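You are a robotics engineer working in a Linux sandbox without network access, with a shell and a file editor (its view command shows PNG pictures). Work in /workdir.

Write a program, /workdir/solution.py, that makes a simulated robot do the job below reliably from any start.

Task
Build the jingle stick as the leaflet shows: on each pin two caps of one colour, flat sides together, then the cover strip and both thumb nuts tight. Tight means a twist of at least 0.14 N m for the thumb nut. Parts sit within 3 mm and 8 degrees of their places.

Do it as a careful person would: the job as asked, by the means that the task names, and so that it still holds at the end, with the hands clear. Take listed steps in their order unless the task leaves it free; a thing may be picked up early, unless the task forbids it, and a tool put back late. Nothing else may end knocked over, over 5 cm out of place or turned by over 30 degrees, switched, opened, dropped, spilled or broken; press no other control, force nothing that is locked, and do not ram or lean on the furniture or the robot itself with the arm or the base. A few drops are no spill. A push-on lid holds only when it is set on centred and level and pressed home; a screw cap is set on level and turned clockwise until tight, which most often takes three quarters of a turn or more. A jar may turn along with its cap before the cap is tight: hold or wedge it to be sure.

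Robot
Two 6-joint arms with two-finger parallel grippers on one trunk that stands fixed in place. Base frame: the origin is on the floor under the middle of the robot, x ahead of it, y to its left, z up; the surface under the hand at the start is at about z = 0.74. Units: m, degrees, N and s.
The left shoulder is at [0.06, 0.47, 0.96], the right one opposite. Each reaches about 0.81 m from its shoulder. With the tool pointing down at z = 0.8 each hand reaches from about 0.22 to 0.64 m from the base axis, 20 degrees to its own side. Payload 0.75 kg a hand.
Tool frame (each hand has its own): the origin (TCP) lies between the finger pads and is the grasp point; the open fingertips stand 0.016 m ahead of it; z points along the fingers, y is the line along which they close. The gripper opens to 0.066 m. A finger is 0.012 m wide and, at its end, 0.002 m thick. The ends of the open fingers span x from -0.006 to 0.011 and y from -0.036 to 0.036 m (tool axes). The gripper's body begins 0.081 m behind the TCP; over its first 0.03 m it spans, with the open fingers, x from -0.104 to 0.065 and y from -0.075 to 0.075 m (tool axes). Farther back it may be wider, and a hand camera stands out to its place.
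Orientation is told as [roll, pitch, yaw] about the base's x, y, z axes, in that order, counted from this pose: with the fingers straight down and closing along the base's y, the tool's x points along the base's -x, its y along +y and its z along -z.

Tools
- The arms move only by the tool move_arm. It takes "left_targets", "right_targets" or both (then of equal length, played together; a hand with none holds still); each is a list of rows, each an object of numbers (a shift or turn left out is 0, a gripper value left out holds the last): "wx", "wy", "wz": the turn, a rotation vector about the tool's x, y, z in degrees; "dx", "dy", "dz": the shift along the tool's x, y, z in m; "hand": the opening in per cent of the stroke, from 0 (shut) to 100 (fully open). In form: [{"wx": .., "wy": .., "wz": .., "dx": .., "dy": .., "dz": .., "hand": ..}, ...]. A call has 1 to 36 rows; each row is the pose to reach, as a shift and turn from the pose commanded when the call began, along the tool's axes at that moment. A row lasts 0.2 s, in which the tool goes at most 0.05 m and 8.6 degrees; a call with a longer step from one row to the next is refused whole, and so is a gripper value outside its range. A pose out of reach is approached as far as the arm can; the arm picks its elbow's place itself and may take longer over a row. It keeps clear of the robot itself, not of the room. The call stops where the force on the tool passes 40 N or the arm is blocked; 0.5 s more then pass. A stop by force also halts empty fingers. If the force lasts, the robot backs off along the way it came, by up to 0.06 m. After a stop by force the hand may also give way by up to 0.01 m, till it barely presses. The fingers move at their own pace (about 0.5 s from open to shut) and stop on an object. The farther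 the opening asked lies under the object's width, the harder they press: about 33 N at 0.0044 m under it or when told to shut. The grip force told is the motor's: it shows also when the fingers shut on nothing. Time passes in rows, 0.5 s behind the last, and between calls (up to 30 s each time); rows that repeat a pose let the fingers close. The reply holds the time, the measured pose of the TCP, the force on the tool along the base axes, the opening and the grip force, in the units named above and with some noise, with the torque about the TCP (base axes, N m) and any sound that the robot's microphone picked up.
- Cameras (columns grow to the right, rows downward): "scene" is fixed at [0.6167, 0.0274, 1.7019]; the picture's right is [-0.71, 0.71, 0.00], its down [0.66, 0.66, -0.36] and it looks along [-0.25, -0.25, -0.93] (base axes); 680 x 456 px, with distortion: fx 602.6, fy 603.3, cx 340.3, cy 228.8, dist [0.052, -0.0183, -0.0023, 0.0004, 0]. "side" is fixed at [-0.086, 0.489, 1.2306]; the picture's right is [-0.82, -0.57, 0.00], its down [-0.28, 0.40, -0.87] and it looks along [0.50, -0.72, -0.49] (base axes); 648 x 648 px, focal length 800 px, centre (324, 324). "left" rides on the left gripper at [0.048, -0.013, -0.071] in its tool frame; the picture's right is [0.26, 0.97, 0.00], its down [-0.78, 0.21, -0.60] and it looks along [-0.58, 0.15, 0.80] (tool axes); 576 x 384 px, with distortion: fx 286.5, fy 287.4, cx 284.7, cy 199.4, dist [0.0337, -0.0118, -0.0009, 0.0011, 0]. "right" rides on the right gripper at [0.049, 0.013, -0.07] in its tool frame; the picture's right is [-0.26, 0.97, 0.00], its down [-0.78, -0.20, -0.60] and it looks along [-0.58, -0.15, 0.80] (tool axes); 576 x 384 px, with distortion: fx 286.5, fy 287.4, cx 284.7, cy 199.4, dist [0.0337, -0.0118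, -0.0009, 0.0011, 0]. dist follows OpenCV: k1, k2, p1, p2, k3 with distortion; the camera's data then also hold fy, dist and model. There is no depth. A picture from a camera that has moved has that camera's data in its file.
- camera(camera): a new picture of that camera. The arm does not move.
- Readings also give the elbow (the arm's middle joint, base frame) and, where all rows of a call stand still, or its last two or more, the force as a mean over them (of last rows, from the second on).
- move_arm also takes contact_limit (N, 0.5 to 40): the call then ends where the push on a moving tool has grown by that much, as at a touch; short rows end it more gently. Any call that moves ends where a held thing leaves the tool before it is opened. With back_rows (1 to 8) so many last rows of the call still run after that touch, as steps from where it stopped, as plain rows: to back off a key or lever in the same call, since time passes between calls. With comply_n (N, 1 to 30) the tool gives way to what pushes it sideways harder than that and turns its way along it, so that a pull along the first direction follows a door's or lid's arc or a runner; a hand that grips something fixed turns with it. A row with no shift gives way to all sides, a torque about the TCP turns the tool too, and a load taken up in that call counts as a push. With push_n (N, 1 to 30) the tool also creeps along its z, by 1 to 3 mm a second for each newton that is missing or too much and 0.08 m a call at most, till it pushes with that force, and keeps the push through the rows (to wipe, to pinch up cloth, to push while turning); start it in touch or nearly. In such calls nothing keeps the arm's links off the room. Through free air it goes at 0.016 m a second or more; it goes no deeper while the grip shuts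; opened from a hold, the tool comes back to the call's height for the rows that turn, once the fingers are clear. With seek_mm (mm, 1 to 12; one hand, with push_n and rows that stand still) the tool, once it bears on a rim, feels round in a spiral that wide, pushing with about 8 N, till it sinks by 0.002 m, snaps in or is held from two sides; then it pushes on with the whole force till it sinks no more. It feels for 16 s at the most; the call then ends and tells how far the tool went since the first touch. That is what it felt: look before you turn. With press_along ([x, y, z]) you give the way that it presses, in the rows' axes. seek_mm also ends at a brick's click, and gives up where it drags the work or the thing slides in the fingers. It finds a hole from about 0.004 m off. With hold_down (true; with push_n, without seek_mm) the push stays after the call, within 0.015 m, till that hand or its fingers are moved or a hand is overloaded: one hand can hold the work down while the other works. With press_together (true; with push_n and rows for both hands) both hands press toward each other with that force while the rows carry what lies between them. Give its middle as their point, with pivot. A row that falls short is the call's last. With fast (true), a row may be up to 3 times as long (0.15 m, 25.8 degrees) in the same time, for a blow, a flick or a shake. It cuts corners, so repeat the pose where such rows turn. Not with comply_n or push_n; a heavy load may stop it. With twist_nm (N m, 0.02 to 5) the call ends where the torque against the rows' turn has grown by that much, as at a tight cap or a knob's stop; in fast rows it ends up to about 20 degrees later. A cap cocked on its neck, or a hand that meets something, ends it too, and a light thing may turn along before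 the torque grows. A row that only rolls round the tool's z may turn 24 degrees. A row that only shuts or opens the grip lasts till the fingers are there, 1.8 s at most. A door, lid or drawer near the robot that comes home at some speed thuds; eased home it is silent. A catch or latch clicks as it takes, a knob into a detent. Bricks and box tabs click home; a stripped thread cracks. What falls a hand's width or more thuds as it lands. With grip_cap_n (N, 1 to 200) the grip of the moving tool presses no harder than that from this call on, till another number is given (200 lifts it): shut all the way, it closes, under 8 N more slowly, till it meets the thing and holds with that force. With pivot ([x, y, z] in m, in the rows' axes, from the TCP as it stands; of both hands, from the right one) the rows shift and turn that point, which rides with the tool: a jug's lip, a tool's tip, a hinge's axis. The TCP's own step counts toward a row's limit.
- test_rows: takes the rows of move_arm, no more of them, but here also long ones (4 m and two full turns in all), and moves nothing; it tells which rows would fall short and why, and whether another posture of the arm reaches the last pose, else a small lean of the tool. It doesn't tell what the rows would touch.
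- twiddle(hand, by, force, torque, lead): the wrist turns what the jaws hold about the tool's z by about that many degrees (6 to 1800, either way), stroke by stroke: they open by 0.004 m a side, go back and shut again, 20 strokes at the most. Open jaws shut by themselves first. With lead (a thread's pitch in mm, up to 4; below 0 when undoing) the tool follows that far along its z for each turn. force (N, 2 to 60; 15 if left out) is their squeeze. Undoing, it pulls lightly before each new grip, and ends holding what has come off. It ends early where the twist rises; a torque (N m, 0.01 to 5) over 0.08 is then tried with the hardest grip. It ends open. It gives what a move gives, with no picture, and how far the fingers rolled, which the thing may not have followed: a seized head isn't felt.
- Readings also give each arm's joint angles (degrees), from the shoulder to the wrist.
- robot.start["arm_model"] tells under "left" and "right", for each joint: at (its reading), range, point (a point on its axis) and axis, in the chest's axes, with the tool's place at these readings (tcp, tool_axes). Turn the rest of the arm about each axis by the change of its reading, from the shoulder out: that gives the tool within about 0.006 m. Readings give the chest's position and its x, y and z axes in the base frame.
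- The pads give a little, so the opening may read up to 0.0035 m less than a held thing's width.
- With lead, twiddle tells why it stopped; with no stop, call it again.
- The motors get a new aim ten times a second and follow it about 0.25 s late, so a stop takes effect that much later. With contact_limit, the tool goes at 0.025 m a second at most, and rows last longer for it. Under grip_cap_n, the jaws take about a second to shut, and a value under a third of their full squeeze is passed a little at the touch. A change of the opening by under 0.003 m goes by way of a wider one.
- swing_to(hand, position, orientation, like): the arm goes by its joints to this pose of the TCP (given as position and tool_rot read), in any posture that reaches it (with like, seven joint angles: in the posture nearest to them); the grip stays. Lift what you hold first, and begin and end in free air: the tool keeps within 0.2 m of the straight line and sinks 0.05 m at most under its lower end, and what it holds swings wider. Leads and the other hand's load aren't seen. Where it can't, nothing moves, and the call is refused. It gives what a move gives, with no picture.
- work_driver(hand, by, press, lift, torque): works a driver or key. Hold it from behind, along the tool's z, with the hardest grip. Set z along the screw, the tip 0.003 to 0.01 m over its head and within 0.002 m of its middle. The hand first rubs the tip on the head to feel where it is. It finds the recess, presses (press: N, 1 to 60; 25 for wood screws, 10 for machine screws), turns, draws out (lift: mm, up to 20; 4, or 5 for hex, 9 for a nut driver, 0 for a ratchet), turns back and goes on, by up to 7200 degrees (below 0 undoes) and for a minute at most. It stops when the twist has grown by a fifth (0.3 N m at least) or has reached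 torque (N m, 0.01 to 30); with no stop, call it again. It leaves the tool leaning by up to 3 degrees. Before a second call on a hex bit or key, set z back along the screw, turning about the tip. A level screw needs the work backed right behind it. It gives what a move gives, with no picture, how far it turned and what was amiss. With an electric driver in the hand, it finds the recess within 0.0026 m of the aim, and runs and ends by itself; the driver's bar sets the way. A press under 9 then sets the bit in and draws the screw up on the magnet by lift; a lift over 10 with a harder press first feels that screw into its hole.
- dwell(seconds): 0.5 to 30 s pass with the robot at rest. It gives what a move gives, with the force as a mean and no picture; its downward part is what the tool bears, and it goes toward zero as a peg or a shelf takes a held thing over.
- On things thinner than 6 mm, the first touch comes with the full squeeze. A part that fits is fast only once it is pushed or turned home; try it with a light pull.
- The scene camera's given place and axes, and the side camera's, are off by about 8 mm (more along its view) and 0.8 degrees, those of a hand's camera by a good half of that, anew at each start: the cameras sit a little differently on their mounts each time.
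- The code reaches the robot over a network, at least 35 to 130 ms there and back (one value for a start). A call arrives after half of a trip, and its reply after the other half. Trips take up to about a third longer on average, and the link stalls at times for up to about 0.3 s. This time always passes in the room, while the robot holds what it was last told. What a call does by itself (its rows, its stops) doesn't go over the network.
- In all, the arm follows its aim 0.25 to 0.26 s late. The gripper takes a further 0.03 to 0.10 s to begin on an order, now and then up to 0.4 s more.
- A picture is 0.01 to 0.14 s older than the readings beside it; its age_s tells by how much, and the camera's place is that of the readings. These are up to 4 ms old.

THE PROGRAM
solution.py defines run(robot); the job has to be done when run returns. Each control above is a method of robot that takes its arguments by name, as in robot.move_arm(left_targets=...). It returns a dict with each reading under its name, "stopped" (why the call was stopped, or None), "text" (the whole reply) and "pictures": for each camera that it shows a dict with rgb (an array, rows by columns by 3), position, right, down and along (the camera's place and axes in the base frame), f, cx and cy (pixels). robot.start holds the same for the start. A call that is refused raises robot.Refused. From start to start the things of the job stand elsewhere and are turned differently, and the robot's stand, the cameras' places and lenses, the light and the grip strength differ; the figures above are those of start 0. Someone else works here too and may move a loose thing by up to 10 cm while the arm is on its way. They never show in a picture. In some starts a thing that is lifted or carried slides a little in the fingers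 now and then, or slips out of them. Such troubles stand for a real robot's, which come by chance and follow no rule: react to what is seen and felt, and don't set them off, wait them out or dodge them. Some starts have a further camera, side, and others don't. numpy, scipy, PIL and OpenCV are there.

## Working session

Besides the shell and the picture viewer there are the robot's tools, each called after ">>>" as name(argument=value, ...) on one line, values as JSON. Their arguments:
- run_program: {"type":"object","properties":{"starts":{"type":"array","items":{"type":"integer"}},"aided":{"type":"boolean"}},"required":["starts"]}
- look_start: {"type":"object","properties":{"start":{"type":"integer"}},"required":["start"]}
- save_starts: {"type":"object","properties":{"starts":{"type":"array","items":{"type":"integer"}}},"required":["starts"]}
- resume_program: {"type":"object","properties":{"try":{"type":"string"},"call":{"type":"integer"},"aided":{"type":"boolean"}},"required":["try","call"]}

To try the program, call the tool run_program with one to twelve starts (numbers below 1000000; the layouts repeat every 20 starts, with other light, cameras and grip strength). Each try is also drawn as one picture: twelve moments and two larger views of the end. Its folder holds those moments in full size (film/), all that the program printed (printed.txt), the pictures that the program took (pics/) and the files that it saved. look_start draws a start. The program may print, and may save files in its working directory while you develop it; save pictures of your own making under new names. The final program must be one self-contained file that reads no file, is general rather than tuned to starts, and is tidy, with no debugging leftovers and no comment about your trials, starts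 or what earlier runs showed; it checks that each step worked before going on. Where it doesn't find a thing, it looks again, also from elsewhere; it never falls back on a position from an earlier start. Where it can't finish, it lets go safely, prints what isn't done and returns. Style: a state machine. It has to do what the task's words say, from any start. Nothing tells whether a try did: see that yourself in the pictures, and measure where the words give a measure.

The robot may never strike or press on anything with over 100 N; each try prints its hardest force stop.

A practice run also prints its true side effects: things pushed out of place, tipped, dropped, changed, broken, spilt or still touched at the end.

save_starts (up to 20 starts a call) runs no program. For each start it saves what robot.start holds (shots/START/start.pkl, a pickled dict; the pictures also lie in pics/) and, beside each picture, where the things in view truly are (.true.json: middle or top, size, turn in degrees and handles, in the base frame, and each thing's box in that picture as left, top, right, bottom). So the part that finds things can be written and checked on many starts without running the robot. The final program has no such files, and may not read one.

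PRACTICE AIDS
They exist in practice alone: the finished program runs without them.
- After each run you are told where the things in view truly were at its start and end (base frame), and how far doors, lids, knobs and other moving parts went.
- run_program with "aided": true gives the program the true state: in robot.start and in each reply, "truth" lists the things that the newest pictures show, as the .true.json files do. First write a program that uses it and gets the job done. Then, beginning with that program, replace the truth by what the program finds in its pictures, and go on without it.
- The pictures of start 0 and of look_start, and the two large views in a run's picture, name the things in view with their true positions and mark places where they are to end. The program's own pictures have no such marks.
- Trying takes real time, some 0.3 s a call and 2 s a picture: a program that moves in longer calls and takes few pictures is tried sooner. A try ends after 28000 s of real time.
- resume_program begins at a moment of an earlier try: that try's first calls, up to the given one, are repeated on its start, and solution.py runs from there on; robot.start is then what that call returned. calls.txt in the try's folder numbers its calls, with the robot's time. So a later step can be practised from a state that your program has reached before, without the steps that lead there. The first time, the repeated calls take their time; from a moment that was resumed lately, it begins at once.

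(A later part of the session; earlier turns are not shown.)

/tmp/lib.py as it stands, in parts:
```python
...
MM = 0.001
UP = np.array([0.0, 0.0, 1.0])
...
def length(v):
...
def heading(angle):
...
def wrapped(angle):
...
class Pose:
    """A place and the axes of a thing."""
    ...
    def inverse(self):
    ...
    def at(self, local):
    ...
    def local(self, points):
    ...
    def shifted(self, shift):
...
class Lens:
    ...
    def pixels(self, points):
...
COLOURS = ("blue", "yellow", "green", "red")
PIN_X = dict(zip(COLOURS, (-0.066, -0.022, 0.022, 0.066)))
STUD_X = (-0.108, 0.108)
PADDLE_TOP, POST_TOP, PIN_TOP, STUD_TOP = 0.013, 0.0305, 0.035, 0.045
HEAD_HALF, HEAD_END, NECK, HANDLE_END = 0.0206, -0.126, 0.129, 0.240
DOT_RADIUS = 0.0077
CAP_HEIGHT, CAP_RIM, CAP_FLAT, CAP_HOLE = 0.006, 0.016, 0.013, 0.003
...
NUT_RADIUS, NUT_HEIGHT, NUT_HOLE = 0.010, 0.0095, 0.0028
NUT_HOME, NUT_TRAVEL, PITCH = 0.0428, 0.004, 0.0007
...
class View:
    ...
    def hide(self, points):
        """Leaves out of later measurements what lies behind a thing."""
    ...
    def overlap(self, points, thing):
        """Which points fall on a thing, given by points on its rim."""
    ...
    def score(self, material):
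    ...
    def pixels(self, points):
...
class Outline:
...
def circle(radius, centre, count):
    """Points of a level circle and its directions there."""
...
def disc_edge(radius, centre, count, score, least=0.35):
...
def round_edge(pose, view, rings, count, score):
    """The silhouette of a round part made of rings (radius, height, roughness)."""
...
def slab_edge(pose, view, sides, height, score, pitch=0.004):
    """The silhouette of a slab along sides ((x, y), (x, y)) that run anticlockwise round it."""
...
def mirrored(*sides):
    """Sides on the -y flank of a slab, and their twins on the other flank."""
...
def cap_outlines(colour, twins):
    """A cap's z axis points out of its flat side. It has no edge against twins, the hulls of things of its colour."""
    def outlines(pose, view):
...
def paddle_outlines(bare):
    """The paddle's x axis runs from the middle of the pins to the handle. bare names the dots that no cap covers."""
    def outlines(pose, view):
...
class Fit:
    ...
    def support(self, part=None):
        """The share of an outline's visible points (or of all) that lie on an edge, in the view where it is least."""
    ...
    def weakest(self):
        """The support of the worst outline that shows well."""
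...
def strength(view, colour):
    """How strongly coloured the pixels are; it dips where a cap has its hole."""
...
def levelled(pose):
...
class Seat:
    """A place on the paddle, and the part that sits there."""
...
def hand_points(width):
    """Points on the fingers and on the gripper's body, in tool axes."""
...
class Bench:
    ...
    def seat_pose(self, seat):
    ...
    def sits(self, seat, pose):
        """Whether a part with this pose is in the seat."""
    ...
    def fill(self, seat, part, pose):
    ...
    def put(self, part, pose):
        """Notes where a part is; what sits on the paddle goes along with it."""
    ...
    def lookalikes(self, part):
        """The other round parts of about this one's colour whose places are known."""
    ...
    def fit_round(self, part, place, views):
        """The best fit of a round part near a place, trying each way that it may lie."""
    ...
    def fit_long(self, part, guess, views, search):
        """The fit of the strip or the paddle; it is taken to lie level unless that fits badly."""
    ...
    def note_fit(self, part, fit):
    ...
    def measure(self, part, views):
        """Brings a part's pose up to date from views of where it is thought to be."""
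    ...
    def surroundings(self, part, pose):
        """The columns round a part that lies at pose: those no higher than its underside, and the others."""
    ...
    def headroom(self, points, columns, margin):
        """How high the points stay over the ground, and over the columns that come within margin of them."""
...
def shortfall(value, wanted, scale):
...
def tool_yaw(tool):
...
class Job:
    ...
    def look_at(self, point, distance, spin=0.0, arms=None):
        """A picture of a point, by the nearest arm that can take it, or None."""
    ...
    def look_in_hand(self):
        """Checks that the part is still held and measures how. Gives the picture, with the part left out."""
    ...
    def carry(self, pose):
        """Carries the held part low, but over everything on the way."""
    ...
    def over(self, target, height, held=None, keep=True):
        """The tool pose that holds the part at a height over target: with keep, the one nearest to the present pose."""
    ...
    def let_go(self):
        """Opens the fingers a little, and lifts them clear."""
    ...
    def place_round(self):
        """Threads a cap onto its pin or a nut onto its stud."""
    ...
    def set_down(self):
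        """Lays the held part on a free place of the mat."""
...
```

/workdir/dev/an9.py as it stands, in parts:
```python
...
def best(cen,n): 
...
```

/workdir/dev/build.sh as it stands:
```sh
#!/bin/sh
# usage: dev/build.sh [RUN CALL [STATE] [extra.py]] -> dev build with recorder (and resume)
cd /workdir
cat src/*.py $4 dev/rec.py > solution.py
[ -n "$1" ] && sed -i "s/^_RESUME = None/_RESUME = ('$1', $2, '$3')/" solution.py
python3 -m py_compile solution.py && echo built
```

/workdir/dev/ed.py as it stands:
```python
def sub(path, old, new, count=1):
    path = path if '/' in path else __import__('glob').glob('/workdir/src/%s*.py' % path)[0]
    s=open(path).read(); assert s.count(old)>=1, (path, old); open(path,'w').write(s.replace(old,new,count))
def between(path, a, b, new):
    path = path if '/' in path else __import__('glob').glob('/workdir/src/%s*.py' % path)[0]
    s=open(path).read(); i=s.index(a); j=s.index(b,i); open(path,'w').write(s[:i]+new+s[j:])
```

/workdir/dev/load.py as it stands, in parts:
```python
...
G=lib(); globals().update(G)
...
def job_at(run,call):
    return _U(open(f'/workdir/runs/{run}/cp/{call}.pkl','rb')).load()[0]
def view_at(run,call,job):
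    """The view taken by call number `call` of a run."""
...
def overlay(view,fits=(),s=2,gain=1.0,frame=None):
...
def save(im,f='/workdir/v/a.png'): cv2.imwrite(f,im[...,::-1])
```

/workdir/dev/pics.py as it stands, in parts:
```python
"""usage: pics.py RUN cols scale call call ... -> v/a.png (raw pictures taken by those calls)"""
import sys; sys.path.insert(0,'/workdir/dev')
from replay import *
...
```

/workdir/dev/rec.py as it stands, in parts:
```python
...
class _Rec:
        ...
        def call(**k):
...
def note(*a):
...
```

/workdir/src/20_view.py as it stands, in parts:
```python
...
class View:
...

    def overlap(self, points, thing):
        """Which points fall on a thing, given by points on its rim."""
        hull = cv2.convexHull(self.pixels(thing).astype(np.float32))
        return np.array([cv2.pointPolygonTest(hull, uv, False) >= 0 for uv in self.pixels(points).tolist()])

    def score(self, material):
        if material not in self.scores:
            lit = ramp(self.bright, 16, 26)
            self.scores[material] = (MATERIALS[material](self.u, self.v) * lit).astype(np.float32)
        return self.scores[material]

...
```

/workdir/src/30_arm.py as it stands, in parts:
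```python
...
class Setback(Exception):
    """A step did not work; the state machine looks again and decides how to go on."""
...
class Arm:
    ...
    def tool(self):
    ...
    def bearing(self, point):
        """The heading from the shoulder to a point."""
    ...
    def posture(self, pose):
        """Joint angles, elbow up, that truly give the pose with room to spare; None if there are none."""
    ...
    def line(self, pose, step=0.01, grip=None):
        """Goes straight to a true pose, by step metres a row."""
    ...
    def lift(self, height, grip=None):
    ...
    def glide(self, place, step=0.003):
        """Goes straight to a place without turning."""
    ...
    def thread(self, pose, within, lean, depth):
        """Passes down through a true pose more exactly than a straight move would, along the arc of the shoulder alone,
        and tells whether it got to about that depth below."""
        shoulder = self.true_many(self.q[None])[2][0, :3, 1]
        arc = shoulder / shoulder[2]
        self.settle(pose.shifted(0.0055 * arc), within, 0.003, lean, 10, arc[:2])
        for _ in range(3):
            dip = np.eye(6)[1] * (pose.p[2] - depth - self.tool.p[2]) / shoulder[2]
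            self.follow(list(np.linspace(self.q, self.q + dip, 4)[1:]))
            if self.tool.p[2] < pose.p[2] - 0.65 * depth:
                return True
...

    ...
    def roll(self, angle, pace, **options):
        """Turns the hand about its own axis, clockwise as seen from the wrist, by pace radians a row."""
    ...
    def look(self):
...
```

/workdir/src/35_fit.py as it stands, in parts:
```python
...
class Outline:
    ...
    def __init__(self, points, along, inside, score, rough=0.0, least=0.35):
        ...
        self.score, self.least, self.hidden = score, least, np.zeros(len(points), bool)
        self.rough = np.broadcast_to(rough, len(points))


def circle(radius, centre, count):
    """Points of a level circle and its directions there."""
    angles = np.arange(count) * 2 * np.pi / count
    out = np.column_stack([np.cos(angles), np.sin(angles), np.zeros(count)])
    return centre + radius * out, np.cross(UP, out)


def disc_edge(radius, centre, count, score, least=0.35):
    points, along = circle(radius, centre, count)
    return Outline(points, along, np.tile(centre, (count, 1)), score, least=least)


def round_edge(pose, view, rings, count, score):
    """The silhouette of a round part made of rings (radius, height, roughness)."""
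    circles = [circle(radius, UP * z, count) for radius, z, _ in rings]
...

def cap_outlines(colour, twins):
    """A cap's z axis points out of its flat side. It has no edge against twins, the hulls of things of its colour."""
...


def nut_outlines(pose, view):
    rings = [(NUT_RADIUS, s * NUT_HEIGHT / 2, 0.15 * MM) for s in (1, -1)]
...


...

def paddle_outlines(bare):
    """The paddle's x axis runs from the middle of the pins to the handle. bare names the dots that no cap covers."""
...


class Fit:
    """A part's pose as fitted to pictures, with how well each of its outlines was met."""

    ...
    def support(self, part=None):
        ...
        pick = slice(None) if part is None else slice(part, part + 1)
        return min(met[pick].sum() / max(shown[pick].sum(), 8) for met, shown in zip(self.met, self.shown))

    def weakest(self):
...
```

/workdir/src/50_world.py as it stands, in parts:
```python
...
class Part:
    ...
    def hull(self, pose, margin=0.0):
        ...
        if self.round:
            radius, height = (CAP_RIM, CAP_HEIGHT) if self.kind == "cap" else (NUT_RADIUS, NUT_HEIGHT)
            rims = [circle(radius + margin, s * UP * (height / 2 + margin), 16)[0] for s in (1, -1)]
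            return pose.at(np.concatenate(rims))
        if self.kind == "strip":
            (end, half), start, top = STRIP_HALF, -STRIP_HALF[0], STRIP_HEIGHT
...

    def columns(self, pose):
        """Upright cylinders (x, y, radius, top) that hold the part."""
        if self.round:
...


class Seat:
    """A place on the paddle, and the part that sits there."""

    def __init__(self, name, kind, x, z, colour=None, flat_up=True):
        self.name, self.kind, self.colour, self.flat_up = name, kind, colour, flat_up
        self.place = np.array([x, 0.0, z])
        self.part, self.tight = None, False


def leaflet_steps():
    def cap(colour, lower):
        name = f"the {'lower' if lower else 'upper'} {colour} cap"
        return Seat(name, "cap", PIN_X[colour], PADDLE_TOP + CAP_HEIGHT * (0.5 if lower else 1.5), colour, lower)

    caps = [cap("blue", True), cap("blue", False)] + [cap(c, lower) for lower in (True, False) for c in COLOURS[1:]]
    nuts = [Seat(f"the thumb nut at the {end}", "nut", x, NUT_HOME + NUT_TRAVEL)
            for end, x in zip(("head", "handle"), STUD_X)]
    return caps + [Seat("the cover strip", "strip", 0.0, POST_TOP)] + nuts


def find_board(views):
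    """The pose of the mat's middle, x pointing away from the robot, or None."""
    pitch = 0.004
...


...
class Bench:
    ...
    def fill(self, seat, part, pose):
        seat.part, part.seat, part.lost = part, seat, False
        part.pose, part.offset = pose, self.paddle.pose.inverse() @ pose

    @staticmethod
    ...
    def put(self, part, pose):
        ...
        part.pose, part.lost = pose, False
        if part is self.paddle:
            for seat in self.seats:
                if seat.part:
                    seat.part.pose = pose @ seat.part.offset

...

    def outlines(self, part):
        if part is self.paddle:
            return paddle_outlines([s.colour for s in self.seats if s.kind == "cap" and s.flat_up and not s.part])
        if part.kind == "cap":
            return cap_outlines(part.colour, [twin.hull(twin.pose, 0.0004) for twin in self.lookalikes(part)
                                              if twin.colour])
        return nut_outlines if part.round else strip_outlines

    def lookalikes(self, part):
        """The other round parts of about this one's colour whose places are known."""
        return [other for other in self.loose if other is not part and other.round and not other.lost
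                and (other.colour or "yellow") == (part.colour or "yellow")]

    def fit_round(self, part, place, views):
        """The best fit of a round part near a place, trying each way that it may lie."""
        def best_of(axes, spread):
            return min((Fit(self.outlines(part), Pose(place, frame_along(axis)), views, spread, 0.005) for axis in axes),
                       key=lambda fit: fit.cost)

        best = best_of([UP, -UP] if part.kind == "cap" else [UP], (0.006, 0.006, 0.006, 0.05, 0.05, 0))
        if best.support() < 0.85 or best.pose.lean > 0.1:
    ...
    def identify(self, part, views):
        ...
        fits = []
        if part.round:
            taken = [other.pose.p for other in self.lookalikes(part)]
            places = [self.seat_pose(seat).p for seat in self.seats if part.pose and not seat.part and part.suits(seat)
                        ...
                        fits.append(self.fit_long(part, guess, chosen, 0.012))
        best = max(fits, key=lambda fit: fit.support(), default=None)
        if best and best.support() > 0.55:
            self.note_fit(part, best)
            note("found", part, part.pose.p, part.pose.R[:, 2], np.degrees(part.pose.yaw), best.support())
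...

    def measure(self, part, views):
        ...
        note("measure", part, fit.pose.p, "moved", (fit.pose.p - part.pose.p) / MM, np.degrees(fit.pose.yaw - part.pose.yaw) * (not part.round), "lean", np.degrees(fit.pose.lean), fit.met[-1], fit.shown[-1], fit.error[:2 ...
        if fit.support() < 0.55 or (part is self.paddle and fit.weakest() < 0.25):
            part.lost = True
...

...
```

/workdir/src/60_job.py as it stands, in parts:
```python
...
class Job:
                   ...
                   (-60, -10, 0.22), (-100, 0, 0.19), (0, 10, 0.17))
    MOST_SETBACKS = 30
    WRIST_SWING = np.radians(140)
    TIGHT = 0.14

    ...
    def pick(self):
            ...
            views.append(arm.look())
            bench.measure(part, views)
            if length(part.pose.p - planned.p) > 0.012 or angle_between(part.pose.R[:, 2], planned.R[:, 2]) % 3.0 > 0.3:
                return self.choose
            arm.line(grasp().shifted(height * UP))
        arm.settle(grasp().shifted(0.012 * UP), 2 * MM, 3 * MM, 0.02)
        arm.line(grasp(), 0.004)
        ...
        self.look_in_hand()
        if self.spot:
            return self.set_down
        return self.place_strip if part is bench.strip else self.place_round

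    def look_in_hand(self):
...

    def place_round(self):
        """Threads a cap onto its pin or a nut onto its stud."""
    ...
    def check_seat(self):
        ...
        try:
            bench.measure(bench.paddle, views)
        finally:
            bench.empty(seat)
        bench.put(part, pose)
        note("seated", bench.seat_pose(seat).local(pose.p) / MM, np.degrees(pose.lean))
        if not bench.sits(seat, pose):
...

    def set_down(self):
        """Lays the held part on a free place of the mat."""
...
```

```bash
cd /workdir
PYTHONPATH=dev python3 - <<'EOF'
from ed import *
sub('30','pose.shifted(0.0055 * arc)','pose.shifted(0.0065 * arc)')
sub('35','''        self.rough = np.broadcast_to(rough, len(points))
''','''        self.rough = np.broadcast_to(rough, len(points))

    def behind(self, hulls, pose, view):
        """Leaves out the points that fall on other things, which are given by points on their rims."""
        uv = view.pixels(pose.at(self.points))
        for hull in hulls:
            corners = cv2.convexHull(view.pixels(hull).astype(np.float32))[:, 0]
            sides, spans = np.roll(corners, -1, 0) - corners, uv[:, None] - corners
            self.hidden |= (sides[:, 0] * spans[..., 1] > sides[:, 1] * spans[..., 0]).all(1)
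        return self

    def riding(self, offset, play):
        """The outline as one of the thing that its part rides on."""
        self.points, self.inside, self.along = offset.at(self.points), offset.at(self.inside), self.along @ offset.R.T
        self.rough = self.rough + play
        return self
''')
between('20','\n    def overlap(self','\n    def score(','')
between('35','def cap_outlines(','def nut_outlines','''def cap_outlines(pose, view, colour):
    """A cap's z axis points out of its flat side."""
    rings = [(0.0152, -CAP_HEIGHT / 2, 0.6 * MM), (0.0133, 0.0018, 0.2 * MM)]
    return [round_edge(pose, view, rings, 63, view.score(colour)),
            disc_edge(CAP_HOLE, UP * 0.0028, 20, -strength(view, colour), 0.15)]


''')
between('35','def paddle_outlines(','class Fit:','''def paddle_outlines(pose, view):
    """The paddle's x axis runs from the middle of the pins to the handle."""
    head = mirrored(((-0.114, -HEAD_HALF), (0.118, -HEAD_HALF))) + [((HEAD_END, 0.009), (HEAD_END, -0.009))]
    handle = mirrored(((0.14, -0.0123), (0.222, -0.0145)), ((0.2335, -0.0125), (0.2385, -0.0065)))
    return [slab_edge(pose, view, head, PADDLE_TOP, (view.score("wood") - view.score("mat")) / 1.5),
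            slab_edge(pose, view, handle, PADDLE_TOP, view.score("red")),
            *(disc_edge(DOT_RADIUS, np.array([x, 0, PADDLE_TOP]), 20, view.score(colour)) for colour, x in PIN_X.items())]


''')
sub('50','''            radius, height = (CAP_RIM, CAP_HEIGHT) if self.kind == "cap" else (NUT_RADIUS, NUT_HEIGHT)
            rims = [circle(radius + margin, s * UP * (height / 2 + margin), 16)[0] for s in (1, -1)]
            return pose.at(np.concatenate(rims))
''','''            radii, height = ((CAP_FLAT, CAP_RIM), CAP_HEIGHT) if self.kind == "cap" else ((NUT_RADIUS,) * 2, NUT_HEIGHT)
            rims = [circle(radius + margin, s * UP * (height / 2 + margin), 16)[0] for radius, s in zip(radii, (1, -1))]
            return pose.at(np.concatenate(rims))
''')
sub('50','''    def columns(self, pose):
        """Upright cylinders (x, y, radius, top) that hold the part."""''','''    def outlines(self, pose, view):
        if self.kind == "cap":
            return cap_outlines(pose, view, self.colour)
        return {"nut": nut_outlines, "strip": strip_outlines, "paddle": paddle_outlines}[self.kind](pose, view)

    def columns(self, pose):
        """Upright cylinders (x, y, radius, top) that hold the part."""''')
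between('50','class Seat:','def find_board','''class Seat:
    """A place on the paddle, and the part that sits there. entry is how far above it a part meets its pin or stud."""

    def __init__(self, name, kind, x, z, entry, colour=None, flat_up=True):
        self.name, self.kind, self.colour, self.flat_up = name, kind, colour, flat_up
        self.place, self.entry = np.array([x, 0.0, z]), entry
        self.part, self.tight = None, False


def leaflet_steps():
    def cap(colour, lower):
        z, sheet = PADDLE_TOP + CAP_HEIGHT * (0.5 if lower else 1.5), PADDLE_TOP + CAP_HEIGHT - lower * MM
        return Seat(f"the {'lower' if lower else 'upper'} {colour} cap", "cap", PIN_X[colour], z, PIN_TOP - sheet, colour, lower)

    caps = [cap("blue", True), cap("blue", False)] + [cap(c, lower) for lower in (True, False) for c in COLOURS[1:]]
    z = NUT_HOME + NUT_TRAVEL
    nuts = [Seat(f"the thumb nut at the {end}", "nut", x, z, STUD_TOP + NUT_HEIGHT / 2 - z)
            for end, x in zip(("head", "handle"), STUD_X)]
    return caps + [Seat("the cover strip", "strip", 0.0, POST_TOP, STUD_TOP - POST_TOP)] + nuts


''')
sub('50','''        part.pose, part.offset = pose, self.paddle.pose.inverse() @ pose
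''','''        part.offset = levelled(self.paddle.pose.inverse() @ pose)
        play = (part.offset.p - seat.place)[:2] * 0.6
        part.offset.p[:2] = seat.place[:2] + play * min(1.0, MM / (length(play) + 1e-9))
        part.offset.p[2] = part.offset.p[2] if part.kind == "nut" else seat.place[2]
        part.pose = self.paddle.pose @ part.offset
''')
between('50','    def outlines(self, part):','    def lookalikes','''    def outlines(self, part):
        """The outlines of a part that can be told from what is round it, as a function of its pose and a view."""
        if part is self.paddle:
            return self.assembly_outlines
        twins = [twin.hull(twin.pose, 0.0003) for twin in self.lookalikes(part)]
        return lambda pose, view: [outline.behind(twins, pose, view) for outline in part.outlines(pose, view)]

    def assembly_outlines(self, pose, view):
        """What shows of the paddle, and the silhouettes of the parts that sit on it."""
        places = {part: pose @ part.offset if part.seat else part.pose for part in self.loose if not part.lost}
        hulls = {part: part.hull(place, 0.0008 if part.seat else 0.0025) for part, place in places.items()}
        found = [outline.behind(hulls.values(), pose, view) for outline in self.paddle.outlines(pose, view)]
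        for rider in (seat.part for seat in self.seats if seat.part):
            others = [hull for part, hull in hulls.items() if part is not rider and
                      (part.colour == rider.colour != None or hull[:, 2].max() > hulls[rider][:, 2].max() + MM)]
            edge = rider.outlines(places[rider], view)[0].behind(others, places[rider], view)
            found.append(edge.riding(rider.offset, 1.2 * MM))
        return found

''')
sub('50','''        return [other for other in self.loose if other is not part and other.round and not other.lost
                and (other.colour or "yellow") == (part.colour or "yellow")]
''','''        return [other for other in self.loose if part.round and other.round and other is not part and not other.lost
                and (other.colour or "yellow") == (part.colour or "yellow")]

    def believable(self, part, fit):
        """Whether a fit meets the edges in the pictures, and leaves other parts their room."""
        apart = [fit.pose.p - other.pose.p for other in self.lookalikes(part)]
        clash = any(length(gap[:2]) < 0.016 and abs(gap[2]) < 0.0035 for gap in apart)
        return fit.support() > 0.55 and not clash and (part is not self.paddle or fit.weakest() > 0.25)
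''')
sub('50','''        best = max(fits, key=lambda fit: fit.support(), default=None)
        if best and best.support() > 0.55:
''','''        best = max((fit for fit in fits if self.believable(part, fit)), key=lambda fit: sum(map(sum, fit.met)), default=None)
        if best:
''')
between('50','''        if part is self.paddle:
            for view in views:
                for seat in self.seats:''','''        if part.round:
            fit = self.fit_round(part, part.pose.p, views)''','')
sub('50','if fit.support() < 0.55 or (part is self.paddle and fit.weakest() < 0.25):','if not self.believable(part, fit):')
sub('35','''        return min(met[pick].sum() / max(shown[pick].sum(), 8) for met, shown in zip(self.met, self.shown))
''','''        return min(met[pick].sum() / max(shown[pick].sum(), 20) for met, shown in zip(self.met, self.shown))
''')
J='60'
sub(J,'''        if self.spot:
            return self.set_down
        return self.place_strip if part is bench.strip else self.place_round
''','''        return self.set_down if self.spot else self.place
''')
between(J,'    def place_round(self):','    def set_down(self):','''    def sight_paddle(self):
        """Measures the paddle and the held part in one picture. The strip would hide the paddle, so it is held aside."""
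        bench, arm, seat = self.bench, self.arm, self.seat
        above = self.over(bench.seat_pose(seat), seat.entry + 0.016, keep=False)
        back = -heading(tool_yaw(above))
        asides = [above.shifted(0.09 * back + side * 0.045 * np.cross(UP, back)) for side in (arm.sign, -arm.sign)]
        self.carry(next((pose for pose in asides if not self.part.round and arm.posture(pose) is not None), above))
        bench.measure(bench.paddle, [self.look_in_hand()])
        if length(arm.tool.p - self.over(bench.seat_pose(seat), seat.entry + 0.016).p) > 0.01:
            self.carry(self.over(bench.seat_pose(seat), seat.entry + 0.012))
            self.look_in_hand()

    def place(self):
        """Threads a part onto its pin or studs. Where it lands on top of them instead, it is lifted and aimed anew, a
        little nearer to the camera or farther from it, which is what a picture tells least well."""
        bench, arm, part, seat = self.bench, self.arm, self.part, self.seat
        within, lean, lead, depth = self.THREADING[part.kind]
        holes = [[x, 0, 0] for x in STUD_X] if part is bench.strip else [[0, 0, 0]]
        for shift in self.SECOND_TRIES:
            self.sight_paddle()
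            target = bench.seat_pose(seat).shifted(shift * heading(tool_yaw(arm.tool)))
            arm.line(self.over(target, seat.entry + 0.007), 0.004)
            sunk = arm.thread(self.over(target, seat.entry - lead), within, lean, depth)
            note("thread", sunk, (target.inverse() @ arm.tool @ self.held).p / MM - [0, 0, seat.entry / MM], arm.force)
            self.look_in_hand()
            height = target.local((arm.tool @ self.held).at(holes))[:, 2].max()
            if height < seat.entry - lead - depth / 2 or part.kind == "nut":
                down = self.over(bench.seat_pose(seat), 0.0005)
                gap = bench.headroom(down.at(hand_points(part.width)[:12]), bench.surroundings(part, target)[0], 0.003)
                down = down.shifted(UP * shortfall(gap, 0.002, 1.0))
                arm.glide(down.p)
                note("down miss", (arm.tool.p - down.p) / MM, arm.force)
                if arm.tool.p[2] < down.p[2] + 0.0055:
                    self.let_go()
                    return self.check_seat
            arm.lift(seat.entry + 0.012 - target.local((arm.tool @ self.held).p)[2])
        raise Setback(f"{seat.name} does not go on")

    def check_seat(self):
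        """Looks whether the part that was let go sits where it should."""
        bench, arm, part, seat = self.bench, self.arm, self.part, self.seat
        bench.put(part, Pose(bench.seat_pose(seat).p, part.pose.R))
        views = [arm.look()]
        across = wrapped(tool_yaw(arm.tool) - arm.bearing(part.pose.p))
        second = self.look_at(part.pose.p, 0.16 if part.round else 0.24, across - np.copysign(1.2, across), [arm])
        views += [second] if second else []
        bench.measure(bench.paddle, views)
        bench.put(part, Pose(bench.seat_pose(seat).p, part.pose.R))
        bench.measure(part, views)
        note("seated", bench.seat_pose(seat).local(part.pose.p) / MM, np.degrees(part.pose.lean))
        if not bench.sits(seat, part.pose):
            raise Setback(f"{seat.name} does not sit right")
        bench.fill(seat, part, part.pose)
        return self.choose

''')
sub(J,'''    MOST_SETBACKS = 30
''','''    # For each kind of part: how exactly it is aimed, how far it may lean, how far its pin leads in, how deep it is tried.
    THREADING = {"cap": (0.7 * MM, 0.025, 2 * MM, 4 * MM), "strip": (0.5 * MM, 0.008, 1 * MM, 5 * MM),
                 "nut": (0.5 * MM, 0.02, 1 * MM, 1.5 * MM)}
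    SECOND_TRIES = np.array([0, 0, 1.3, -1.3, 0, 2.4, -2.4]) * MM
    MOST_SETBACKS = 30
''')
sub(J,'''        bench.measure(part, views)
        pose = part.pose
        bench.measure(bench.paddle, views)
        bench.fill(seat, part, pose)
''','''        bench.measure(bench.paddle, views)
        bench.measure(part, views)
        pose = part.pose
        bench.fill(seat, part, pose)
''')
EOF
cat > dev/t5.py <<'EOF'
"""re-measure paddle (and part) offline: t5.py RUN call [call..]"""
import sys,os; sys.path.insert(0,'/workdir/dev')
from load import *
run=sys.argv[1]; calls=list(map(int,sys.argv[2:]))
cps=sorted(int(x[:-4]) for x in os.listdir(f'/workdir/runs/{run}/cp')); job=job_at(run,max(c for c in cps if c<=calls[0])); b=job.bench
G['note']=lambda *a:print(*a)
views=[view_at(run,c,job) for c in calls]
if job.held:
    for v in views: v.hide(job.part.hull(v.tool@job.held,0.002))
else: b.put(job.part,Pose(b.seat_pose(job.seat).p,job.part.pose.R))
import time; t=time.time()
F=b.fit_long(b.paddle,b.paddle.pose,views,0.006); print(time.time()-t,F.pose.p*1e3,(F.pose.p-b.paddle.pose.p)*1e3,F.met,F.shown,F.error*1e3,F.support(),F.weakest())
fits=[F]
if not job.held:
    b.note_fit(b.paddle,F); P=b.fit_round(job.part,b.seat_pose(job.seat).p,views); fits.append(P)
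    print(b.seat_pose(job.seat).local(P.pose.p)*1e3,P.pose.R[:,2],P.met,P.shown,b.believable(job.part,P))
save(overlay(views[-1],fits))
EOF
python3 dev/t5.py 020_start13 117; python3 dev/t5.py 020_start1 215; python3 dev/t5.py 020_start1 121 123;  python3 dev/t5.py 020_start1 233 235
```

```text
0.11533641815185547 [389.1   15.76 749.05] [ 0.01 -0.22  0.01] [array([33.,  0.,  0.,  4.,  0.,  0., 16.])] [array([36.,  0.,  0.,  6.,  0.,  0., 16.])] [0.21 0.16 0.45 1.96 1.99 1.5 ] 0.9137931034482759 0.9166666666666666
[ 1.33  0.35 -5.1 ] [-0.05 -0.16  0.99] [array([42.,  0.])] [array([47.,  0.])] False
0.17365288734436035 [ 278.42 -110.97  748.89] [ 0.43 -1.03 -1.13] [array([49.,  0.,  0.,  0.,  0.,  0.,  0., 10., 37., 63., 17.])] [array([53.,  0.,  0.,  0.,  0.,  0.,  0., 10., 37., 65., 17.])] [0.12 0.22 0.41 1.86 1.99 1.02] 0.967032967032967 0.9245283018867925
0.20956158638000488 [ 278.56 -110.19  749.31] [-0.23  0.01  0.27] [array([56.,  0.,  0., 18.,  0.,  0.,  9.]), array([41.,  0.,  0.,  7.,  0.,  0.,  0.])] [array([58.,  0.,  0., 20.,  0.,  0.,  9.]), array([44.,  0.,  0.,  7.,  0.,  0.,  0.])] [0.05 0.05 0.14 1.45 1.92 0.71] 0.9411764705882353 0.9259259259259259
[ 0.85  0.14 -0.69] [ 0.01  0.01 -1.  ] [array([36.,  0.]), array([35.,  0.])] [array([36.,  0.]), array([35.,  0.])] True
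0.3254992961883545 [ 278.28 -110.56  749.06] [-0.16 -0.61  0.13] [array([62.,  0.,  0.,  0.,  0.,  0.,  6., 20., 20., 63., 11.]), array([66.,  0.,  0.,  0.,  0.,  0., 16., 30.,  4., 32.,  0.])] [array([64.,  0.,  0.,  0.,  0.,  0.,  8., 20., 20., 63., 11.]), array([71.,  0.,  0.,  0.,  0.,  0., 16., 30.,  4., 33.,  0.])] [0.03 0.16 0.11 1.25 1.95 0.52] 0.961038961038961 0.9166666666666666
[2.11 0.12 0.58] [-0.01 -0.02 -1.  ] [array([37.,  0.]), array([36.,  0.])] [array([37.,  0.]), array([36.,  0.])] True
```

View /workdir/v/a.png

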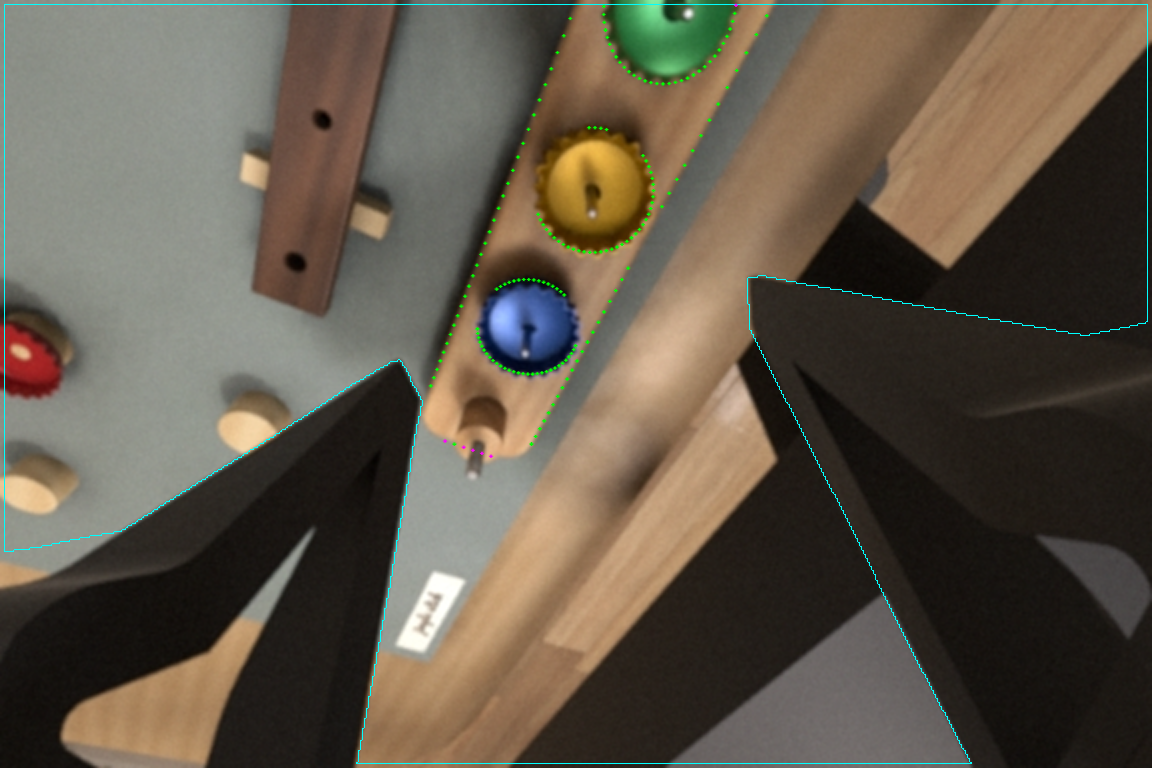

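```bash
cd /workdir; PYTHONPATH=dev python3 - <<'EOF'
from ed import *
between('35','def paddle_outlines(','class Fit:','''def paddle_outlines(pose, view):
    """The paddle's x axis runs from the middle of the pins to the handle."""
    head = mirrored(((-0.114, -HEAD_HALF), (0.118, -HEAD_HALF))) + [((HEAD_END, 0.011), (HEAD_END, -0.011))]
    handle = mirrored(((0.14, -0.0123), (0.222, -0.0145)), ((0.2335, -0.0125), (0.2385, -0.0065)))
    rings = (0.009, PADDLE_TOP), (0.009, POST_TOP), (0.003, STUD_TOP)
    posts = [pose.at(np.concatenate([circle(radius, [x, 0, z], 12)[0] for radius, z in rings])) for x in STUD_X]
    found = [slab_edge(pose, view, head, PADDLE_TOP, (view.score("wood") - view.score("mat")) / 1.5),
             slab_edge(pose, view, handle, PADDLE_TOP, view.score("red")),
             *(disc_edge(DOT_RADIUS, np.array([x, 0, PADDLE_TOP]), 20, view.score(colour)) for colour, x in PIN_X.items())]
    return [outline.behind(posts, pose, view) for outline in found]


''')
EOF
python3 dev/t5.py 020_start1 233 235; dev/build.sh
```

```text
0.34340810775756836 [ 278.28 -110.73  749.03] [-0.16 -0.78  0.1 ] [array([62.,  0.,  0.,  0.,  0.,  0.,  6., 20., 20., 63., 10.]), array([66.,  0.,  0.,  0.,  0.,  0., 16., 30.,  8., 32.,  0.])] [array([64.,  0.,  0.,  0.,  0.,  0.,  8., 20., 20., 63., 11.]), array([67.,  0.,  0.,  0.,  0.,  0., 16., 30.,  8., 32.,  0.])] [0.03 0.17 0.11 1.27 1.95 0.52] 0.9731182795698925 0.9166666666666666
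[1.92 0.14 0.64] [-0.01 -0.02 -1.  ] [array([36.,  0.]), array([34.,  0.])] [array([36.,  0.]), array([34.,  0.])] True
built
```

>>> run_program(starts=[1,13,3])

```text
start 1: the program ran to its end; ended at 776 s after 472 calls; force stops 0; side effects: none; picture: runs/022_start1/film.png
truly, at the start (base frame, m): jingle paddle middle [0.434, -0.201, 0.772], turned -91.0 degrees; blue jingle cap middle [0.354, 0.042, 0.76], turned 89.0 degrees; blue jingle cap middle [0.419, -0.474, 0.76], turned 89.0 degrees; yellow jingle cap middle [0.43, 0.111, 0.76], turned 89.0 degrees; yellow jingle cap middle [0.346, -0.348, 0.76], turned 89.0 degrees; green jingle cap middle [0.345, -0.413, 0.76], turned 89.0 degrees; green jingle cap middle [0.355, 0.112, 0.76], turned 89.0 degrees; red jingle cap middle [0.344, -0.478, 0.76], turned 89.0 degrees; red jingle cap middle [0.429, 0.041, 0.76], turned 89.0 degrees; cover strip middle [0.345, -0.143, 0.76], turned -91.0 degrees; thumb nut middle [0.507, -0.069, 0.754], turned 84.0 degrees; thumb nut middle [0.488, -0.318, 0.754], turned -164.0 degrees; jingle stick project board middle [0.39, -0.174, 0.751], turned -91.0 degrees; jingle stick leaflet middle [0.712, -0.118, 0.873], turned -102.0 degrees; teal t-shirt middle [0.609, -0.678, 0.776], its own corners (two of the hem, then the upper outer ends) [[0.605, -0.599, 0.745], [0.613, -0.671, 0.745], [0.511, -0.727, 0.745], [0.686, -0.623, 0.745]], the middle of its top edge [0.586, -0.762, 0.749], 20% lying open; shirt basket middle [0.6, -0.675, 0.765], turned -180.0 degrees
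truly, at the end (base frame, m): jingle paddle middle [0.28, -0.054, 0.772], turned -84.0 degrees; blue jingle cap middle [0.266, 0.068, 0.766], turned 83.0 degrees; blue jingle cap middle [0.267, 0.068, 0.772], turned 154.0 degrees; yellow jingle cap middle [0.271, 0.025, 0.766], turned 79.0 degrees; yellow jingle cap middle [0.271, 0.025, 0.772], turned 123.0 degrees; green jingle cap middle [0.277, -0.021, 0.766], turned 140.0 degrees; green jingle cap middle [0.277, -0.021, 0.772], turned 51.0 degrees; red jingle cap middle [0.282, -0.064, 0.766], turned 155.0 degrees; red jingle cap middle [0.281, -0.065, 0.772], turned 125.0 degrees; cover strip middle [0.274, 0.002, 0.783], turned -83.0 degrees; thumb nut middle [0.507, -0.069, 0.754], turned 84.0 degrees; thumb nut middle [0.262, 0.11, 0.796], turned -112.0 degrees; teal t-shirt middle [0.609, -0.678, 0.776], its own corners (two of the hem, then the upper outer ends) [[0.605, -0.599, 0.745], [0.613, -0.671, 0.745], [0.511, -0.727, 0.745], [0.686, -0.623, 0.745]], the middle of its top edge [0.586, -0.762, 0.749], 20% lying open; shirt basket middle [0.6, -0.675, 0.765], turned -180.0 degrees; jingle stick project board middle [0.39, -0.173, 0.751], turned -91.0 degrees
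check_seat: the strip is not where it was
check_seat: the thumb nut at the head does not sit right
place: the paddle is not where it was
set_down: there is no place to put the nut down
set_down: there is no place to put the nut down
set_down: there is no place to put the nut down
set_down: there is no place to put the nut down
set_down: there is no place to put the nut down
set_down: there is no place to put the nut down
set_down: there is no place to put the nut down
set_down: there is no place to put the nut down
set_down: there is no place to put the nut down
set_down: there is no place to put the nut down
set_down: there is no place to put the nut down
set_down: there is no place to put the nut down
set_down: there is no place to put the nut down
set_down: there is no place to put the nut down
set_down: there is no place to put the nut down
set_down: there is no place to put the nut down
set_down: there is no place to put the nut down
set_down: there is no place to put the nut down
set_down: there is no place to put the nut down
set_down: there is no place to put the nut down
set_down: there is no place to put the nut down
set_down: there is no place to put the nut down
set_down: there is no place to put the nut down
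set_down: there is no place to put the nut down
set_down: there is no place to put the nut down
set_down: there is no place to put the nut down
set_down: there is no place to put the nut down
Not done: the thumb nut at the head is not in place; the thumb nut at the handle is not in place

start 13: the program ran to its end; ended at 847 s after 527 calls; force stops 6, the hardest at 47 N; side effects: jingle paddle is still touched; picture: runs/022_start13/film.png
truly, at the start (base frame, m): jingle paddle middle [0.384, -0.04, 0.772], turned -91.0 degrees; blue jingle cap middle [0.305, 0.204, 0.76], turned 89.0 degrees; blue jingle cap middle [0.367, -0.313, 0.76], turned 89.0 degrees; yellow jingle cap middle [0.381, 0.272, 0.76], turned 89.0 degrees; yellow jingle cap middle [0.295, -0.186, 0.76], turned 89.0 degrees; green jingle cap middle [0.293, -0.251, 0.76], turned 89.0 degrees; green jingle cap middle [0.306, 0.274, 0.76], turned 89.0 degrees; red jingle cap middle [0.292, -0.316, 0.76], turned 89.0 degrees; red jingle cap middle [0.38, 0.202, 0.76], turned 89.0 degrees; cover strip middle [0.295, 0.019, 0.76], turned -91.0 degrees; thumb nut middle [0.565, 0.329, 0.745], turned -110.0 degrees; thumb nut middle [0.376, -0.254, 0.754], turned -33.0 degrees; jingle stick project board middle [0.339, -0.012, 0.751], turned -91.0 degrees; jingle stick leaflet middle [0.67, 0.0, 0.873], turned -81.0 degrees
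truly, at the end (base frame, m): jingle paddle middle [0.293, 0.099, 0.78], turned -143.0 degrees; blue jingle cap middle [0.392, 0.173, 0.773], turned 42.0 degrees; blue jingle cap middle [0.391, 0.173, 0.779], turned 104.0 degrees; yellow jingle cap middle [0.357, 0.147, 0.773], turned 4.0 degrees; yellow jingle cap middle [0.356, 0.147, 0.779], turned 19.0 degrees; green jingle cap middle [0.322, 0.12, 0.774], turned 63.0 degrees; green jingle cap middle [0.322, 0.12, 0.78], turned 18.0 degrees; red jingle cap middle [0.286, 0.093, 0.774], turned 68.0 degrees; red jingle cap middle [0.285, 0.095, 0.78], turned 8.0 degrees; cover strip middle [0.338, 0.133, 0.791], turned -143.0 degrees; thumb nut middle [0.462, 0.157, 0.754], turned 13.0 degrees; thumb nut middle [0.377, -0.254, 0.754], turned -33.0 degrees; teal t-shirt middle [0.56, -0.528, 0.776], its own corners (two of the hem, then the upper outer ends) [[0.555, -0.449, 0.745], [0.563, -0.521, 0.745], [0.461, -0.577, 0.745], [0.636, -0.473, 0.745]], the middle of its top edge [0.536, -0.612, 0.749], 20% lying open; shirt basket middle [0.55, -0.524, 0.765], turned -180.0 degrees
check_seat: the lower red cap does not sit right
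place: the paddle is not where it was
check_seat: the thumb nut at the head does not sit right
place: the paddle is not where it was
set_down: stopped in row 13 (left hand): the force on the tool passed its limit at 47 N (the readings are from after the stop); the commanded pose is now the measured one
set_down: stopped in row 12 (left hand): the force on the tool passed its limit at 45 N (the readings are from after the stop); the commanded pose is now the measured one
set_down: stopped in row 4 (left hand): the force on the tool passed its limit at 40 N (the readings are from after the stop); the commanded pose is now the measured one
set_down: stopped in row 6 (left hand): the force on the tool passed its limit at 40 N (the readings are from after the stop); the commanded pose is now the measured one
set_down: stopped in row 6 (left hand): the force on the tool passed its limit at 40 N (the readings are from after the stop); the commanded pose is now the measured one
set_down: stopped in row 5 (left hand): the force on the tool passed its limit at 40 N (the readings are from after the stop); the commanded pose is now the measured one
set_down: the nut is not in the hand as it was
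set_down: the nut is not in the hand as it was
set_down: the nut is not in the hand as it was
set_down: the nut is not in the hand as it was
set_down: the nut is not in the hand as it was
set_down: the nut is not in the hand as it was
set_down: the nut is not in the hand as it was
set_down: the nut is not in the hand as it was
set_down: the nut is not in the hand as it was
set_down: the nut is not in the hand as it was
set_down: the nut is not in the hand as it was
set_down: the nut is not in the hand as it was
set_down: the nut is not in the hand as it was
set_down: the nut is not in the hand as it was
set_down: the nut is not in the hand as it was
set_down: the nut is not in the hand as it was
set_down: the nut is not in the hand as it was
set_down: the nut is not in the hand as it was
set_down: the nut is not in the hand as it was
set_down: the nut is not in the hand as it was
Not done: the thumb nut at the head is not in place; the thumb nut at the handle is not in place

start 3: the program ran to its end; ended at 1640 s after 891 calls; force stops 0; side effects: none; picture: runs/022_start3/film.png
truly, at the start (base frame, m): jingle paddle middle [0.385, -0.041, 0.772], turned -93.0 degrees; blue jingle cap middle [0.312, 0.205, 0.76], turned 87.0 degrees; blue jingle cap middle [0.361, -0.314, 0.76], turned 87.0 degrees; yellow jingle cap middle [0.39, 0.271, 0.76], turned 87.0 degrees; yellow jingle cap middle [0.292, -0.185, 0.76], turned 87.0 degrees; green jingle cap middle [0.289, -0.25, 0.76], turned 87.0 degrees; green jingle cap middle [0.315, 0.274, 0.76], turned 87.0 degrees; red jingle cap middle [0.286, -0.315, 0.76], turned 87.0 degrees; red jingle cap middle [0.387, 0.201, 0.76], turned 87.0 degrees; cover strip middle [0.298, 0.02,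 0.76], turned -93.0 degrees; thumb nut middle [0.462, 0.089, 0.754], turned -59.0 degrees; thumb nut middle [0.291, -0.411, 0.745], turned 123.0 degrees; jingle stick project board middle [0.341, -0.012, 0.751], turned -93.0 degrees; jingle stick leaflet middle [0.644, -0.105, 0.873], turned -87.0 degrees
truly, at the end (base frame, m): jingle paddle middle [0.39, -0.037, 0.772], turned -93.0 degrees; blue jingle cap middle [0.397, 0.085, 0.766], turned 84.0 degrees; blue jingle cap middle [0.398, 0.086, 0.772], turned 83.0 degrees; yellow jingle cap middle [0.395, 0.042, 0.766], turned 54.0 degrees; yellow jingle cap middle [0.394, 0.041, 0.772], turned 54.0 degrees; green jingle cap middle [0.392, -0.002, 0.766], turned 84.0 degrees; green jingle cap middle [0.392, -0.003, 0.772], turned 69.0 degrees; red jingle cap middle [0.39, -0.045, 0.766], turned 95.0 degrees; red jingle cap middle [0.39, -0.047, 0.772], turned 85.0 degrees; cover strip middle [0.393, 0.019, 0.783], turned -93.0 degrees; thumb nut middle [0.399, 0.128, 0.796], turned 16.0 degrees; thumb nut middle [0.387, -0.088, 0.796], turned -44.0 degrees; teal t-shirt middle [0.559, -0.528, 0.776], its own corners (two of the hem, then the upper outer ends) [[0.555, -0.449, 0.745], [0.563, -0.521, 0.745], [0.461, -0.577, 0.745], [0.636, -0.473, 0.745]], the middle of its top edge [0.536, -0.612, 0.749], 20% lying open; shirt basket middle [0.55, -0.525, 0.765], turned -180.0 degrees
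check_seat: the paddle is not where it was
place: the paddle is not where it was
place: the paddle is not where it was
check_seat: the paddle is not where it was
place: the paddle is not where it was
check_seat: the paddle is not where it was
hold_paddle: the paddle is not where it was
hold_paddle: the paddle is not where it was
hold_paddle: the paddle is not where it was
hold_paddle: the paddle is not where it was
hold_paddle: the paddle is not where it was
hold_paddle: the paddle is not where it was
hold_paddle: the paddle is not where it was
hold_paddle: the paddle is not where it was
hold_paddle: the paddle is not where it was
hold_paddle: the paddle is not where it was
hold_paddle: the paddle is not where it was
hold_paddle: the paddle is not where it was
hold_paddle: the paddle is not where it was
hold_paddle: the paddle is not where it was
hold_paddle: the paddle is not where it was
hold_paddle: the paddle is not where it was
hold_paddle: the paddle is not where it was
hold_paddle: the paddle is not where it was
hold_paddle: the paddle is not where it was
hold_paddle: the paddle is not where it was
hold_paddle: the paddle is not where it was
hold_paddle: the paddle is not where it was
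hold_paddle: the paddle is not where it was
hold_paddle: the paddle is not where it was
Not done: the thumb nut at the head is not tight; the thumb nut at the handle is not tight
```

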